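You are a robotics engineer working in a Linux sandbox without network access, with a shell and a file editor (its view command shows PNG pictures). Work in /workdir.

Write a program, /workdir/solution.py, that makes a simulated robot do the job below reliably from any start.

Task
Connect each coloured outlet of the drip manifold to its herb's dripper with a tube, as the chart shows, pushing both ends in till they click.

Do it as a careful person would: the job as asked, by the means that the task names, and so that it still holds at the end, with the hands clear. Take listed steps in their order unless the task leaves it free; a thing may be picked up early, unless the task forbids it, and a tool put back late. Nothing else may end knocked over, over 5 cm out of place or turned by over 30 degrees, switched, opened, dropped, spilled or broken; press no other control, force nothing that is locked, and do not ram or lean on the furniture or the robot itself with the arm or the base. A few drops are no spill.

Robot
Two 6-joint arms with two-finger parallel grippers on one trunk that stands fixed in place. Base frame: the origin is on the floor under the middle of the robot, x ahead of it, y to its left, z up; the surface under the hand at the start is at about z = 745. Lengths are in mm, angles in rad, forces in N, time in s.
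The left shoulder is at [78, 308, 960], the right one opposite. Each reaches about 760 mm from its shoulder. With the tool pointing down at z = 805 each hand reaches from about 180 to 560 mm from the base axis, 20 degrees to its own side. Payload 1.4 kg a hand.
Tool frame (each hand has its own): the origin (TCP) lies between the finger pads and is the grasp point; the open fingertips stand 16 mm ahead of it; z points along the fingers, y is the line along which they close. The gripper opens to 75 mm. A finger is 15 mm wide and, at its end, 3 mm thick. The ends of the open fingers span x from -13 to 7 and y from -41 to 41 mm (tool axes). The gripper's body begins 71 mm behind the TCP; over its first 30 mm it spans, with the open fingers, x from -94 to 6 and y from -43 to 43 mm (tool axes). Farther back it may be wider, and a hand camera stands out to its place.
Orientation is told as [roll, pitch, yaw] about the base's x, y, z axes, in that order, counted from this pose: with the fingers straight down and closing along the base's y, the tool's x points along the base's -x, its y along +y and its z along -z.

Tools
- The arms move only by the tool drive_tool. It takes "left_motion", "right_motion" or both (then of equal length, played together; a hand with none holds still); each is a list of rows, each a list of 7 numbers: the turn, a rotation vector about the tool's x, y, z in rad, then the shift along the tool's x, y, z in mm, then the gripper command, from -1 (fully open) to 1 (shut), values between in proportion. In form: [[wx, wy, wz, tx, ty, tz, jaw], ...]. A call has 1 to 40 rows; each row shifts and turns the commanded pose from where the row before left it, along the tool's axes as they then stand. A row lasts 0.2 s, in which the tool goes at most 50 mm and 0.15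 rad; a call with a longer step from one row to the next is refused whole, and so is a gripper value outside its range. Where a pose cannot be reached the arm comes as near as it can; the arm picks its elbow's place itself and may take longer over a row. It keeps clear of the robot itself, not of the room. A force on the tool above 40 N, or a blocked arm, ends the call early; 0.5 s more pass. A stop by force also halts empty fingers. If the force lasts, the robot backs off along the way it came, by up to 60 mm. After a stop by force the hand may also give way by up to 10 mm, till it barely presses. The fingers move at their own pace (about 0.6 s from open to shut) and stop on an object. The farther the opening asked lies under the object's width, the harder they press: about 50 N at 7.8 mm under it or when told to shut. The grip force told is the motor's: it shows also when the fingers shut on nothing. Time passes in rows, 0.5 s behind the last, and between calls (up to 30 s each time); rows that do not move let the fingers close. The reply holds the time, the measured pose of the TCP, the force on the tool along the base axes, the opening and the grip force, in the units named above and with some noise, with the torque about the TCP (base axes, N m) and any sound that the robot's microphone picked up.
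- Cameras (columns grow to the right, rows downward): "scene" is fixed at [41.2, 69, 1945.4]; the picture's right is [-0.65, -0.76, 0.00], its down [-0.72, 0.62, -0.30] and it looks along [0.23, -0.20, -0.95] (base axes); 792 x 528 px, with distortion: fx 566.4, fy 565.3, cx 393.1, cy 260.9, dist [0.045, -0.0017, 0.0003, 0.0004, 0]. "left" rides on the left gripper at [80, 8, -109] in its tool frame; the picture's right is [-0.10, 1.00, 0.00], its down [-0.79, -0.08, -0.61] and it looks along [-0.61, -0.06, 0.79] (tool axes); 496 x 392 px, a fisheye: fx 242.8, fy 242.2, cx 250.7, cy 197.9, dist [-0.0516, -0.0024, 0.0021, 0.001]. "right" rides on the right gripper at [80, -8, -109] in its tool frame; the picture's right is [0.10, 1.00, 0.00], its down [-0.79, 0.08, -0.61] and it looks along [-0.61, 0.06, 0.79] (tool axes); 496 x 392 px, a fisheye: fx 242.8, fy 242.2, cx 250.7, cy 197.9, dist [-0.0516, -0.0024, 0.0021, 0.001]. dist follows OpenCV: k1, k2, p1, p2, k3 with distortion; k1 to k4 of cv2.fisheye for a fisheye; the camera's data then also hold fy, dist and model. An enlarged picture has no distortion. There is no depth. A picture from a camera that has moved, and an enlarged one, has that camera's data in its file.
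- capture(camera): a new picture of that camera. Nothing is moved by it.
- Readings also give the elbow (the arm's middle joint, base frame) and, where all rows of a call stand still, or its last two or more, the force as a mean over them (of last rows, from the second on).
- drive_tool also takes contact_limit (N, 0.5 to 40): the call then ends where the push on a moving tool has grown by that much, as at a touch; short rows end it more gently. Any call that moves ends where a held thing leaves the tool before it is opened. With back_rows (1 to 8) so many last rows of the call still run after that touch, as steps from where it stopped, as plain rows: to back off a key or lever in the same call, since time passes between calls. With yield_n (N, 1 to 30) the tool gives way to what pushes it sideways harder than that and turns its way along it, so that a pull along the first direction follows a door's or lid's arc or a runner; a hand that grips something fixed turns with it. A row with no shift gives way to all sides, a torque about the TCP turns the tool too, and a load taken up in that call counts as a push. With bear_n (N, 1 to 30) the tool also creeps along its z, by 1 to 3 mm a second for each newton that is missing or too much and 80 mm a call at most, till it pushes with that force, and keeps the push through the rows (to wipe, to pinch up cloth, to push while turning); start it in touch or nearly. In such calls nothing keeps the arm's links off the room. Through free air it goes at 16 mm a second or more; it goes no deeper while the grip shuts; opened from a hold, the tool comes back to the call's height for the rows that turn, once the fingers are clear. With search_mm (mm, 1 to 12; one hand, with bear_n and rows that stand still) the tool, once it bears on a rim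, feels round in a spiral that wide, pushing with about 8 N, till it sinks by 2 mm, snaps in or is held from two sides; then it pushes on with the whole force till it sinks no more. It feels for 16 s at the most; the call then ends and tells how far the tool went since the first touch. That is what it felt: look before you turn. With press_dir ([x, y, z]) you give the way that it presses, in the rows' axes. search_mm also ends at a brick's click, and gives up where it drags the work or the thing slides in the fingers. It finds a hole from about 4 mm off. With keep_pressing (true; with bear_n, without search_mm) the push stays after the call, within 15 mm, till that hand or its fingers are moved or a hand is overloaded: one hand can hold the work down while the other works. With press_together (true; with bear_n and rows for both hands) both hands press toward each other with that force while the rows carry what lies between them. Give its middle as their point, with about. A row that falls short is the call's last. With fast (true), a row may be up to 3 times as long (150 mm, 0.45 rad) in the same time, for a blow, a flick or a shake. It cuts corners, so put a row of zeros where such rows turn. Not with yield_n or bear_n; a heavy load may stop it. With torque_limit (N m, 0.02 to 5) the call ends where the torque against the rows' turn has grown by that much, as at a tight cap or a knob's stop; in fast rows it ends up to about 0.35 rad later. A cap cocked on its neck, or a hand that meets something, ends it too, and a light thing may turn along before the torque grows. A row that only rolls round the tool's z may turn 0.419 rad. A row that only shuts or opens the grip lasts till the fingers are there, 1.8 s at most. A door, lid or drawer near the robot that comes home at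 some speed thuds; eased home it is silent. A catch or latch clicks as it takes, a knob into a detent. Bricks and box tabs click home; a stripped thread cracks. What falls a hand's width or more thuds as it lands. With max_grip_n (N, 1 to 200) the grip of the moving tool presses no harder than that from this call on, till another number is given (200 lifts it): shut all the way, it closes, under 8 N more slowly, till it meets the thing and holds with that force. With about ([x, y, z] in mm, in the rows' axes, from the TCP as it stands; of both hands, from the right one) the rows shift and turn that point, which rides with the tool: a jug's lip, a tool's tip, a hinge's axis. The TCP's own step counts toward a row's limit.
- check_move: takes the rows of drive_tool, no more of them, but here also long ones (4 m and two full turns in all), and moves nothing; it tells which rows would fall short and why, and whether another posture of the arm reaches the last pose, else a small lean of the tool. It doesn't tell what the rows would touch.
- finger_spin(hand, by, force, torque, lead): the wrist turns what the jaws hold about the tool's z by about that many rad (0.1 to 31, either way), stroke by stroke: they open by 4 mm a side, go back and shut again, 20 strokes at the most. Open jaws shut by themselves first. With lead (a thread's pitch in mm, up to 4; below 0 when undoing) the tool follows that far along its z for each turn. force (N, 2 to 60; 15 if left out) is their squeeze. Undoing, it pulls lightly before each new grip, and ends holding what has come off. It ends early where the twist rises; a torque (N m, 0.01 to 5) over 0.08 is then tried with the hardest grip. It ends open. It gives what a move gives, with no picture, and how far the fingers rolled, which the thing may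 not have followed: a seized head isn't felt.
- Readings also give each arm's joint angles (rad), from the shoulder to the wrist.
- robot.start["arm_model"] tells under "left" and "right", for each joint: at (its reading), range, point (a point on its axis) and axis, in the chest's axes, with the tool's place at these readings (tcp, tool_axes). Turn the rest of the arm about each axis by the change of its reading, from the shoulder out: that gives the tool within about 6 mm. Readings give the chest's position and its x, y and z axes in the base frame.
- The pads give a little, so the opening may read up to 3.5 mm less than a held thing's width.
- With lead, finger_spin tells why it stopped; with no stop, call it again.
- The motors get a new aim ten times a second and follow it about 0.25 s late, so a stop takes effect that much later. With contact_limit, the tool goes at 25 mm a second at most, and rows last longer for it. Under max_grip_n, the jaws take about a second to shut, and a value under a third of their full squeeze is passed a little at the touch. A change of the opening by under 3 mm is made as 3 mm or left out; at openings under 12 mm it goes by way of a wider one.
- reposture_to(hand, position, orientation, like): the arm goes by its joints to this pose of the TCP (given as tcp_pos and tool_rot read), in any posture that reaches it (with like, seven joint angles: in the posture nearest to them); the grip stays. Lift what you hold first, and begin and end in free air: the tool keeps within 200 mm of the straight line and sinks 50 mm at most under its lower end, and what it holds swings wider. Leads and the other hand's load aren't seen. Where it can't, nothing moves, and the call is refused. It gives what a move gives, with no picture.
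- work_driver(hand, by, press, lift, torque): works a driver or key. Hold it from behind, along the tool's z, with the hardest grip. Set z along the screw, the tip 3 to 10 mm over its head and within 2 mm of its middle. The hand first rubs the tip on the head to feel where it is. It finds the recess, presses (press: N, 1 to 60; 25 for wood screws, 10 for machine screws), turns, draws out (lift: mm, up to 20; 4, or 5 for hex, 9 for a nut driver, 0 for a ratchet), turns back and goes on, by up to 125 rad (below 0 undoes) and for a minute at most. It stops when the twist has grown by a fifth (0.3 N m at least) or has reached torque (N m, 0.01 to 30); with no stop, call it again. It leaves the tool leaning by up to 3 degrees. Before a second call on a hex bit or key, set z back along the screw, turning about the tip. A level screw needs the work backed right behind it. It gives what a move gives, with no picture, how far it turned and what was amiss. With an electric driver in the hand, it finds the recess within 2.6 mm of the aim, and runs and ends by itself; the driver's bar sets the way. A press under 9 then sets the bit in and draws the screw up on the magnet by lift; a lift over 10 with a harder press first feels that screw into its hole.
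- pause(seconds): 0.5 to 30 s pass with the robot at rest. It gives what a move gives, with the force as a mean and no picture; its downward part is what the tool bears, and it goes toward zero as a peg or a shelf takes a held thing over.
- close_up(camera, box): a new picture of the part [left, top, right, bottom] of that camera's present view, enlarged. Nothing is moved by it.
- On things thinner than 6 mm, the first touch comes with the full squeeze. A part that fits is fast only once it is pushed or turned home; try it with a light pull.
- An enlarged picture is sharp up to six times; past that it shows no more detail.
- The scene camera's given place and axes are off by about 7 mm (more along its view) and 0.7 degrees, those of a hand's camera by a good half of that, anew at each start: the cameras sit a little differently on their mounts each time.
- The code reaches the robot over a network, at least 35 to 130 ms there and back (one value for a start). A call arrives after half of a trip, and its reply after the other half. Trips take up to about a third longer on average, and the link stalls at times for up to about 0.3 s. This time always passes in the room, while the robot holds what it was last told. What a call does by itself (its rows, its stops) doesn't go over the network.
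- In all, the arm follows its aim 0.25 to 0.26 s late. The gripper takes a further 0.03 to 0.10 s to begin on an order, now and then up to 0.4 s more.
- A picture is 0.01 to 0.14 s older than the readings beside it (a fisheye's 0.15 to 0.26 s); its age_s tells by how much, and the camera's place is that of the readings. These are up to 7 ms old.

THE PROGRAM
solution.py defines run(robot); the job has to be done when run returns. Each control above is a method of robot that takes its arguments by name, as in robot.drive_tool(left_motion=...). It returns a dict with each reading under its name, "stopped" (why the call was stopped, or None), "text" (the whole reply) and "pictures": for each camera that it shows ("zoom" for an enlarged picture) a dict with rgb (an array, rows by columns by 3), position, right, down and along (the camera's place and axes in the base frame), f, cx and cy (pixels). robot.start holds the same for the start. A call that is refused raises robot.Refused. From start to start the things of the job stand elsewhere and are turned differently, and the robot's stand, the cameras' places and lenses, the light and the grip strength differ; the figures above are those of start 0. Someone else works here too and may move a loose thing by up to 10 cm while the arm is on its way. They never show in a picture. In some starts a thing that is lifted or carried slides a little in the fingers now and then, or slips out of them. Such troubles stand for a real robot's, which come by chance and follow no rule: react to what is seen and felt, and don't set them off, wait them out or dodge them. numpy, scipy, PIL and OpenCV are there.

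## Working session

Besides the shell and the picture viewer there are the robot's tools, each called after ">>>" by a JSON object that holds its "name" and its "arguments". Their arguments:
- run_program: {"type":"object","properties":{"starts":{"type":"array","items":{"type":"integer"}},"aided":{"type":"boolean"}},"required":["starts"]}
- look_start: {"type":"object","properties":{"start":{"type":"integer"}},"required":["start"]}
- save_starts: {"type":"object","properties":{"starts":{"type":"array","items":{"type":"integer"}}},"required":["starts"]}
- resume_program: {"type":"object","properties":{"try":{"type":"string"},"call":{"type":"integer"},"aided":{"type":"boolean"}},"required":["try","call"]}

Start 0 reads:
time: 0.0
left_tcp_pos: [288.5, 423.3, 1023.0]
left_tool_rot: [0.016, 0.002, 0.0]
left_wrist_force: [0.9, -0.5, 0.8]
left_torque: [0.02, 0.02, -0.03]
left_gripper_width: 75.0
left_gripper_force: 0.0
left_joint angles: [-0.415, 0.108, 0.0, 1.539, 1.487, 1.587, -0.415]
left_elbow: [104.8, 319.9, 1221.9]
right_tcp_pos: [228.9, -501.1, 980.3]
right_tool_rot: [-0.016, 0.004, -0.006]
right_wrist_force: [0.5, -0.1, 1.1]
right_torque: [-0.04, -0.03, -0.01]
right_gripper_width: 75.0
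right_gripper_force: 0.0
right_joint angles: [-0.749, 0.072, 0.0, 1.751, 1.311, 1.585, -0.745]
right_elbow: [88.0, -325.9, 1223.1]
chest position: [0.1, 0.1, 960.0]
chest axes: [[1.0, -0.0002, 0.0], [0.0002, 1.0, 0.0], [0.0, 0.0, 1.0]]
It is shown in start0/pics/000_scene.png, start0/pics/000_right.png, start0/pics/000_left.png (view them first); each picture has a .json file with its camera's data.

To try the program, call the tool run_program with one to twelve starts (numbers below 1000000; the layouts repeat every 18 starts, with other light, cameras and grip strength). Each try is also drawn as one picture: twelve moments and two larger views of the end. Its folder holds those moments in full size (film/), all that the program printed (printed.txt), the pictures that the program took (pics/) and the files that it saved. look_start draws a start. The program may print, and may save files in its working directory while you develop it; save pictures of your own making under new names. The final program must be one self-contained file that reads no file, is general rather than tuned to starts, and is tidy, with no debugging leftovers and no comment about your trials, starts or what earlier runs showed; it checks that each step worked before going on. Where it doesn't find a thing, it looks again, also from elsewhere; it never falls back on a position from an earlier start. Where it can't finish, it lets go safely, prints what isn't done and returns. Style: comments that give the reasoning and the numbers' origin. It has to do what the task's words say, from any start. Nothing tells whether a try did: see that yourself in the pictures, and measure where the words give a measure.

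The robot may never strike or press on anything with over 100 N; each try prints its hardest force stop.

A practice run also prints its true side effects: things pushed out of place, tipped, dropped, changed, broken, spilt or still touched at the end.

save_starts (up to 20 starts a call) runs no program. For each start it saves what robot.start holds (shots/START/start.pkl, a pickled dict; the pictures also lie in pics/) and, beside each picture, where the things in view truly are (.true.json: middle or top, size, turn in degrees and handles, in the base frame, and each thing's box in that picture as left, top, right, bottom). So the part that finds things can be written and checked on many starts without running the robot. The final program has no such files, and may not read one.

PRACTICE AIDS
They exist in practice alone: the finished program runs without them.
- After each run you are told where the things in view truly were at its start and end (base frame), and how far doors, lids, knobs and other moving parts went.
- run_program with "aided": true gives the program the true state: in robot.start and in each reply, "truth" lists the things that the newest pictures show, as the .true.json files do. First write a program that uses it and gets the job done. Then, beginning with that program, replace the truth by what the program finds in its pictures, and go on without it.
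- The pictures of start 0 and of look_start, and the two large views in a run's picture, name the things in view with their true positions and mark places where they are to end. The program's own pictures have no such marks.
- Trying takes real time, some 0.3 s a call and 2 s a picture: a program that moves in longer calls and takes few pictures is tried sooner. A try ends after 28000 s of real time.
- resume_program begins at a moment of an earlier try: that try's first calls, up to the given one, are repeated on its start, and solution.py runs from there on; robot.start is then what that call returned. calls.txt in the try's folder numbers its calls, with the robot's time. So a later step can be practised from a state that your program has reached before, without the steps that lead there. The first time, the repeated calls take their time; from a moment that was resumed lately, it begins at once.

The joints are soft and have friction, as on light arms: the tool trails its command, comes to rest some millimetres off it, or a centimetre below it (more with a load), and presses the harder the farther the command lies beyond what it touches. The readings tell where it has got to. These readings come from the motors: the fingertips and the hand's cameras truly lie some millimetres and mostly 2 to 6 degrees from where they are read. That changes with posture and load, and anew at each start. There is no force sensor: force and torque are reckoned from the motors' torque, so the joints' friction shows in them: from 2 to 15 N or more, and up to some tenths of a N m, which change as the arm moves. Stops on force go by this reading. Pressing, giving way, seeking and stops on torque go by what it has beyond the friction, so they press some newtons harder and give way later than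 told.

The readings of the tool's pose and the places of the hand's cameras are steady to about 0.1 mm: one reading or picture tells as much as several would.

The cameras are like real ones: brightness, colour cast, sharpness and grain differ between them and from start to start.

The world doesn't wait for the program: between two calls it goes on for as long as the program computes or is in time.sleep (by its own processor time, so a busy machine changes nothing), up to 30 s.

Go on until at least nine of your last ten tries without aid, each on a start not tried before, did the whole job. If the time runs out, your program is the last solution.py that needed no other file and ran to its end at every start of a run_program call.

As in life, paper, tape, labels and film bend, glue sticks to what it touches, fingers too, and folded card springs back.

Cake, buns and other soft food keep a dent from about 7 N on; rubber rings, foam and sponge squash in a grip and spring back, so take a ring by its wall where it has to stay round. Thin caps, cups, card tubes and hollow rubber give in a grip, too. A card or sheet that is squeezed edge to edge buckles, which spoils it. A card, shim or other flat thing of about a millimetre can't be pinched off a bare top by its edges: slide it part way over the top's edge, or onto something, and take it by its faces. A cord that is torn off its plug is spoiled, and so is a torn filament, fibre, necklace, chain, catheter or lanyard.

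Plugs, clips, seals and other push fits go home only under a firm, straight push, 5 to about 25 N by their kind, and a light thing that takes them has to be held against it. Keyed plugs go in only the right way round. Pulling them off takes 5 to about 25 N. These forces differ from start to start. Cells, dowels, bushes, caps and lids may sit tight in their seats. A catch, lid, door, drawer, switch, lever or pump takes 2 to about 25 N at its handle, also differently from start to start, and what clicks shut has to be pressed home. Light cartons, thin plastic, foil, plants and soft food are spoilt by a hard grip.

```bash
cd /workdir; ls -laR . | head -50; cat start0/pics/*.json; nproc; free -g; python -V
```

```text
.:
total 16
drwxr-xr-x  4 agent agent 4096 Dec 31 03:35 .
drwxr-xr-x 22 root  root  4096 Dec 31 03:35 ..
drwxr-xr-x  2 agent agent 4096 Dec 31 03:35 pics
drwxr-xr-x  3 agent agent 4096 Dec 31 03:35 start0

./pics:
total 8
drwxr-xr-x 2 agent agent 4096 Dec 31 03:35 .
drwxr-xr-x 4 agent agent 4096 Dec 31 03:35 ..

./start0:
total 12
drwxr-xr-x 3 agent agent 4096 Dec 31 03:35 .
drwxr-xr-x 4 agent agent 4096 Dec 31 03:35 ..
drwxr-xr-x 2 agent agent 4096 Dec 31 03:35 pics

./start0/pics:
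total 1180
drwxr-xr-x 2 agent agent   4096 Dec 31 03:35 .
drwxr-xr-x 3 agent agent   4096 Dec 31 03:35 ..
-rw-r--r-- 1 agent agent    271 Jan  1  1970 000_left.json
-rw-r--r-- 1 agent agent 247519 Jan  1  1970 000_left.png
-rw-r--r-- 1 agent agent    274 Jan  1  1970 000_right.json
-rw-r--r-- 1 agent agent 277664 Jan  1  1970 000_right.png
-rw-r--r-- 1 agent agent    271 Jan  1  1970 000_scene.json
-rw-r--r-- 1 agent agent 659061 Jan  1  1970 000_scene.png
{"position": [209.0, 430.1, 1133.0], "right": [0.0983, 0.995, 0.016], "down": [0.7869, -0.0876, 0.6108], "along": [0.6092, -0.0474, -0.7916], "f": 242.8, "cx": 250.7, "cy": 197.9, "fy": 242.2, "dist": [-0.0516, -0.0024, 0.0021, 0.001], "model": "fisheye", "age_s": 0.212}{"position": [148.3, -507.2, 1088.7], "right": [-0.0927, 0.9956, -0.0151], "down": [0.7884, 0.0826, 0.6096], "along": [0.6082, 0.0447, -0.7926], "f": 242.8, "cx": 250.7, "cy": 197.9, "fy": 242.2, "dist": [-0.0516, -0.0024, 0.0021, 0.001], "model": "fisheye", "age_s": 0.222}{"position": [41.2, 69.0, 1945.4], "right": [-0.6528, -0.7575, 0.0], "down": [-0.7221, 0.6223, -0.3023], "along": [0.229, -0.1973, -0.9532], "f": 566.4, "cx": 393.1, "cy": 260.9, "fy": 565.3, "dist": [0.045, -0.0017, 0.0003, 0.0004, 0], "model": "radial", "age_s": 0.022}2
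               total        used        free      shared  buff/cache   available
Mem:               3           0           3           0           0           3
Swap:              0           0           0
Python 3.13.15
```

View /workdir/start0/pics/000_scene.png

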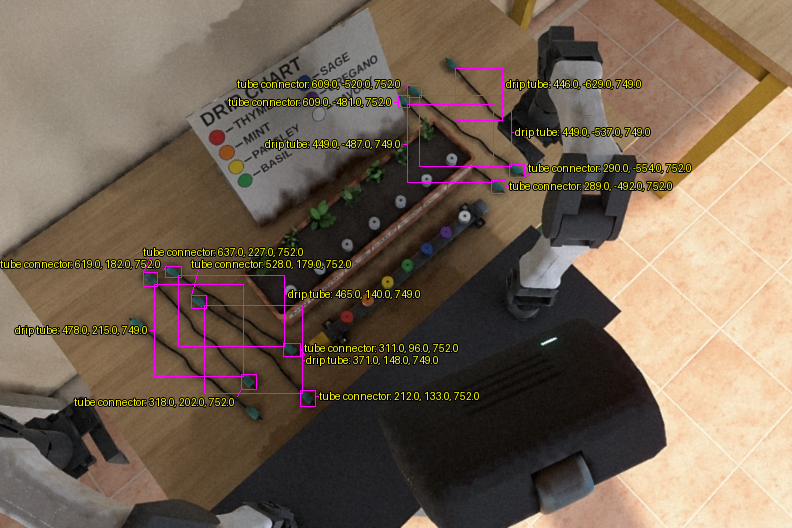

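View /workdir/start0/pics/000_right.png

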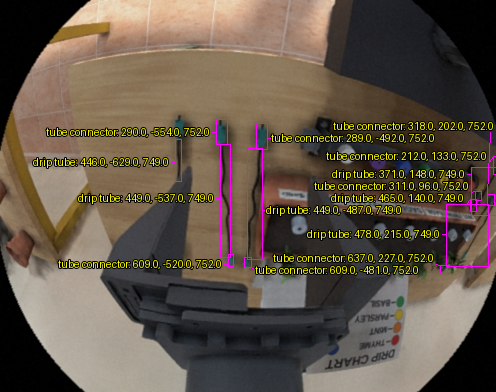

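View /workdir/start0/pics/000_left.png

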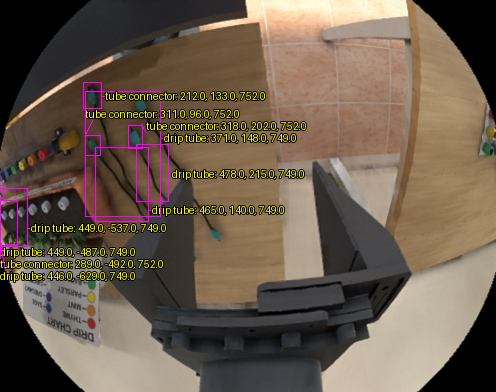

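>>> {"name": "save_starts", "arguments": {"starts": [0,1,2,3,4,5,6,7,8,9,10,11,12,13,14,15,16,17]}}

```text
shots/0: start.pkl, pics/000_scene.true.json, pics/000_right.true.json, pics/000_left.true.json
shots/1: start.pkl, pics/000_scene.true.json, pics/000_right.true.json, pics/000_left.true.json
shots/2: start.pkl, pics/000_scene.true.json, pics/000_right.true.json, pics/000_left.true.json
shots/3: start.pkl, pics/000_scene.true.json, pics/000_right.true.json, pics/000_left.true.json
shots/4: start.pkl, pics/000_scene.true.json, pics/000_right.true.json, pics/000_left.true.json
shots/5: start.pkl, pics/000_scene.true.json, pics/000_right.true.json, pics/000_left.true.json
shots/6: start.pkl, pics/000_scene.true.json, pics/000_right.true.json, pics/000_left.true.json
shots/7: start.pkl, pics/000_scene.true.json, pics/000_right.true.json, pics/000_left.true.json
shots/8: start.pkl, pics/000_scene.true.json, pics/000_right.true.json, pics/000_left.true.json
shots/9: start.pkl, pics/000_scene.true.json, pics/000_right.true.json, pics/000_left.true.json
shots/10: start.pkl, pics/000_scene.true.json, pics/000_right.true.json, pics/000_left.true.json
shots/11: start.pkl, pics/000_scene.true.json, pics/000_right.true.json, pics/000_left.true.json
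shots/12: start.pkl, pics/000_scene.true.json, pics/000_right.true.json, pics/000_left.true.json
shots/13: start.pkl, pics/000_scene.true.json, pics/000_right.true.json, pics/000_left.true.json
shots/14: start.pkl, pics/000_scene.true.json, pics/000_right.true.json, pics/000_left.true.json
shots/15: start.pkl, pics/000_scene.true.json, pics/000_right.true.json, pics/000_left.true.json
shots/16: start.pkl, pics/000_scene.true.json, pics/000_right.true.json, pics/000_left.true.json
shots/17: start.pkl, pics/000_scene.true.json, pics/000_right.true.json, pics/000_left.true.json
```

```bash
cd /workdir; ls -R shots/0; cat shots/0/pics/000_scene.true.json; python -c "
import pickle
d=pickle.load(open('shots/0/start.pkl','rb'))
for k,v in d.items():
    if k=='pictures':
        for c,p in v.items(): print(c,{a:(b.shape if hasattr(b,'shape') and a=='rgb' else b) for a,b in p.items()})
    else: print(k,repr(v))
"; pip list 2>/dev/null; fc-list | head -30; which tesseract gcc g++
```

```text
shots/0:
pics
start.pkl

shots/0/pics:
000_left.json
000_left.png
000_left.true.json
000_right.json
000_right.png
000_right.true.json
000_scene.json
000_scene.png
000_scene.true.json
{"time_s": 0.0, "things": [{"name": "drip tube", "centre": [465.0, 140.0, 749.0], "corners": [[601.0, 177.0, 752.0], [601.0, 177.0, 752.0], [329.0, 101.0, 752.0], [329.0, 101.0, 752.0]], "top_z": 753.0, "box": [178, 275, 284, 346]}, {"name": "tube connector", "centre": [311.0, 96.0, 752.0], "size": [14.0, 14.0, 40.0], "yaw": -74.0, "tilt": 90, "foot_top_z": [744.0, 760.0], "box": [283, 343, 300, 356]}, {"name": "tube connector", "centre": [619.0, 182.0, 752.0], "size": [14.0, 14.0, 40.0], "yaw": -75.0, "tilt": 90, "foot_top_z": [744.0, 760.0], "box": [165, 266, 181, 277]}, {"name": "drip tube", "centre": [449.0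, -487.0, 749.0], "corners": [[590.0, -482.0, 752.0], [590.0, -482.0, 752.0], [308.0, -491.0, 752.0], [308.0, -491.0, 752.0]], "top_z": 752.0, "box": [407, 104, 493, 182]}, {"name": "tube connector", "centre": [289.0, -492.0, 752.0], "size": [14.0, 14.0, 40.0], "yaw": -88.0, "tilt": 90, "foot_top_z": [744.0, 760.0], "box": [491, 180, 505, 193]}, {"name": "tube connector", "centre": [609.0, -481.0, 752.0], "size": [14.0, 14.0, 40.0], "yaw": -88.0, "tilt": 90, "foot_top_z": [744.0, 760.0], "box": [398, 95, 409, 107]}, {"name": "drip tube", "centre": [371.0, 148.0, 749.0], "corners": [[510.0, 175.0, 752.0], [510.0, 175.0, 752.0], [231.0, 134.0, 752.0], [231.0, 134.0, 752.0]], "top_z": 752.0, "box": [204, 305, 302, 393]}, {"name": "tube connector", "centre": [212.0, 133.0, 752.0], "size": [14.0, 14.0, 40.0], "yaw": -85.0, "tilt": 90, "foot_top_z": [742.0, 761.0], "box": [300, 390, 315, 406]}, {"name": "tube connector", "centre": [528.0, 179.0, 752.0], "size": [14.0, 14.0, 40.0], "yaw": -77.0, "tilt": 90, "foot_top_z": [742.0, 761.0], "box": [191, 295, 206, 308]}, {"name": "drip tube", "centre": [449.0, -537.0, 749.0], "corners": [[590.0, -522.0, 752.0], [590.0, -522.0, 752.0], [309.0, -552.0, 752.0], [309.0, -552.0, 752.0]], "top_z": 753.0, "box": [419, 95, 511, 166]}, {"name": "tube connector", "centre": [290.0, -554.0, 752.0], "size": [14.0, 14.0, 40.0], "yaw": -84.0, "tilt": 90, "foot_top_z": [745.0, 759.0], "box": [509, 164, 524, 177]}, {"name": "tube connector", "centre": [609.0, -520.0, 752.0], "size": [14.0, 14.0, 40.0], "yaw": -84.0, "tilt": 90, "foot_top_z": [745.0, 759.0], "box": [407, 85, 421, 97]}, {"name": "drip tube", "centre": [478.0, 215.0, 749.0], "corners": [[619.0, 226.0, 752.0], [619.0, 226.0, 752.0], [337.0, 203.0, 752.0], [337.0, 203.0, 752.0]], "top_z":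 753.0, "box": [154, 284, 243, 376]}, {"name": "tube connector", "centre": [318.0, 202.0, 752.0], "size": [14.0, 14.0, 40.0], "yaw": -85.0, "tilt": 90, "foot_top_z": [745.0, 759.0], "box": [241, 374, 256, 389]}, {"name": "tube connector", "centre": [637.0, 227.0, 752.0], "size": [14.0, 14.0, 40.0], "yaw": -85.0, "tilt": 90, "foot_top_z": [745.0, 759.0], "box": [143, 272, 157, 286]}, {"name": "drip tube", "centre": [446.0, -629.0, 749.0], "corners": [[587.0, -639.0, 752.0], [306.0, -621.0, 752.0], [306.0, -621.0, 752.0], [587.0, -639.0, 752.0]], "top_z": 753.0, "box": [455, 68, 502, 120]}]}stopped None
text 'time: 0.0\nleft_tcp_pos: [288.5, 423.3, 1023.0]\nleft_tool_rot: [0.016, 0.002, 0.0]\nleft_wrist_force: [0.9, -0.5, 0.8]\nleft_torque: [0.02, 0.02, -0.03]\nleft_gripper_width: 75.0\nleft_gripper_force: 0.0\nleft_joint angles: [-0.415, 0.108, 0.0, 1.539, 1.487, 1.587, -0.415]\nleft_elbow: [104.8, 319.9, 1221.9]\nright_tcp_pos: [228.9, -501.1, 980.3]\nright_tool_rot: [-0.016, 0.004, -0.006]\nright_wrist_force: [0.5, -0.1, 1.1]\nright_torque: [-0.04, -0.03, -0.01]\nright_gripper_width: 75.0\nright_gripper_force: 0.0\nright_joint angles: [-0.749, 0.072, 0.0, 1.751, 1.311, 1.585, -0.745]\nright_elbow: [88.0, -325.9, 1223.1]\nchest position: [0.1, 0.1, 960.0]\nchest axes: [[1.0, -0.0002, 0.0], [0.0002, 1.0, 0.0], [0.0, 0.0, 1.0]]'
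time 0.0
left_tcp_pos [288.5, 423.3, 1023.0]
left_tool_rot [0.016, 0.002, 0.0]
left_wrist_force [0.9, -0.5, 0.8]
left_torque [0.02, 0.02, -0.03]
left_gripper_width 75.0
left_gripper_force 0.0
left_joint angles [-0.415, 0.108, 0.0, 1.539, 1.487, 1.587, -0.415]
left_elbow [104.8, 319.9, 1221.9]
right_tcp_pos [228.9, -501.1, 980.3]
right_tool_rot [-0.016, 0.004, -0.006]
right_wrist_force [0.5, -0.1, 1.1]
right_torque [-0.04, -0.03, -0.01]
right_gripper_width 75.0
right_gripper_force 0.0
right_joint angles [-0.749, 0.072, 0.0, 1.751, 1.311, 1.585, -0.745]
right_elbow [88.0, -325.9, 1223.1]
chest position [0.1, 0.1, 960.0]
chest axes [[1.0, -0.0002, 0.0], [0.0002, 1.0, 0.0], [0.0, 0.0, 1.0]]
scene {'position': array([  41.2,   69. , 1945.4]), 'right': array([-0.6528, -0.7575,  0.    ]), 'down': array([-0.7221,  0.6223, -0.3023]), 'along': array([ 0.229 , -0.1973, -0.9532]), 'f': 566.4, 'cx': 393.1, 'cy': 260.9, 'fy': 565.3, 'dist': array([ 0.045 , -0.0017,  0.0003,  0.0004,  0.    ]), 'model': 'radial', 'age_s': 0.022, 'rgb': (528, 792, 3)}
right {'position': array([ 148.3, -507.2, 1088.7]), 'right': array([-0.0927,  0.9956, -0.0151]), 'down': array([0.7884, 0.0826, 0.6096]), 'along': array([ 0.6082,  0.0447, -0.7926]), 'f': 242.8, 'cx': 250.7, 'cy': 197.9, 'fy': 242.2, 'dist': array([-0.0516, -0.0024,  0.0021,  0.001 ]), 'model': 'fisheye', 'age_s': 0.222, 'rgb': (392, 496, 3)}
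left {'position': array([ 209. ,  430.1, 1133. ]), 'right': array([0.0983, 0.995 , 0.016 ]), 'down': array([ 0.7869, -0.0876,  0.6108]), 'along': array([ 0.6092, -0.0474, -0.7916]), 'f': 242.8, 'cx': 250.7, 'cy': 197.9, 'fy': 242.2, 'dist': array([-0.0516, -0.0024,  0.0021,  0.001 ]), 'model': 'fisheye', 'age_s': 0.212, 'rgb': (392, 496, 3)}
arm_model {'left': {'at': [-0.41609, 0.10891, 0.0, 1.5399, 1.48685, 1.58616, -0.41609], 'range': [[-2.58309, 3.01942], [-1.53589, 2.05949], [0.0, 0.0], [0.03491, 3.05433], [-1.53589, 1.53589], [0.03491, 3.10669], [-2.05949, 2.05949]], 'point': [[60.0, 300.0, -40.9], [78.3, 308.1, 0.0], [78.3, 308.1, 0.0], [104.6, 319.7, 262.4], [332.3, 420.3, 303.1], [368.8, 436.4, 229.4], [332.6, 421.0, 193.8]], 'axis': [[0.0, 0.0, -1.0], [-0.4041, 0.9147, 0.0], [0.0, 0.0, 0.0], [-0.4041, 0.9147, 0.0], [-0.4041, 0.9147, 0.0], [0.9147, 0.4041, 0.0058], [0.0009, -0.0164, 0.9999]], 'slides': [False, False, False, False, False, False, False], 'tcp': [288.5, 423.2, 62.9], 'tool_axes': [[-1.0, 0.0, 0.0009], [0.0, 0.9999, 0.0164], [-0.0009, 0.0164, -0.9999]]}, 'right': {'at': [-0.74944, 0.07138, 0.0, 1.75074, 1.31109, 1.58389, -0.74508], 'range': [[-2.58309, 3.01942], [-1.53589, 2.05949], [0.0, 0.0], [0.03491, 3.05433], [-1.53589, 1.53589], [0.03491, 3.10669], [-2.05949, 2.05949]], 'point': [[60.0, -300.0, -40.9], [74.7, -313.6, 0.0], [74.7, -313.6, 0.0], [88.5, -326.4, 263.3], [273.1, -498.3, 260.5], [302.5, -525.6, 186.8], [273.5, -499.2, 151.2]], 'axis': [[0.0, 0.0, 1.0], [0.6812, 0.7321, 0.0], [0.0, 0.0, 0.0], [0.6812, 0.7321, 0.0], [0.6812, 0.7321, 0.0], [-0.7321, 0.6812, -0.0083], [-0.0028, -0.0153, -0.9999]], 'slides': [False, False, False, False, False, False, False], 'tcp': [229.1, -501.0, 20.3], 'tool_axes': [[-1.0, 0.0044, 0.0028], [0.0043, 0.9999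, -0.0153], [-0.0028, -0.0153, -0.9999]]}}bash: fc-list: command not found
which: no tesseract in (/usr/local/sbin:/usr/local/bin:/usr/sbin:/usr/bin:/sbin:/bin)
which: no gcc in (/usr/local/sbin:/usr/local/bin:/usr/sbin:/usr/bin:/sbin:/bin)
which: no g++ in (/usr/local/sbin:/usr/local/bin:/usr/sbin:/usr/bin:/sbin:/bin)
```

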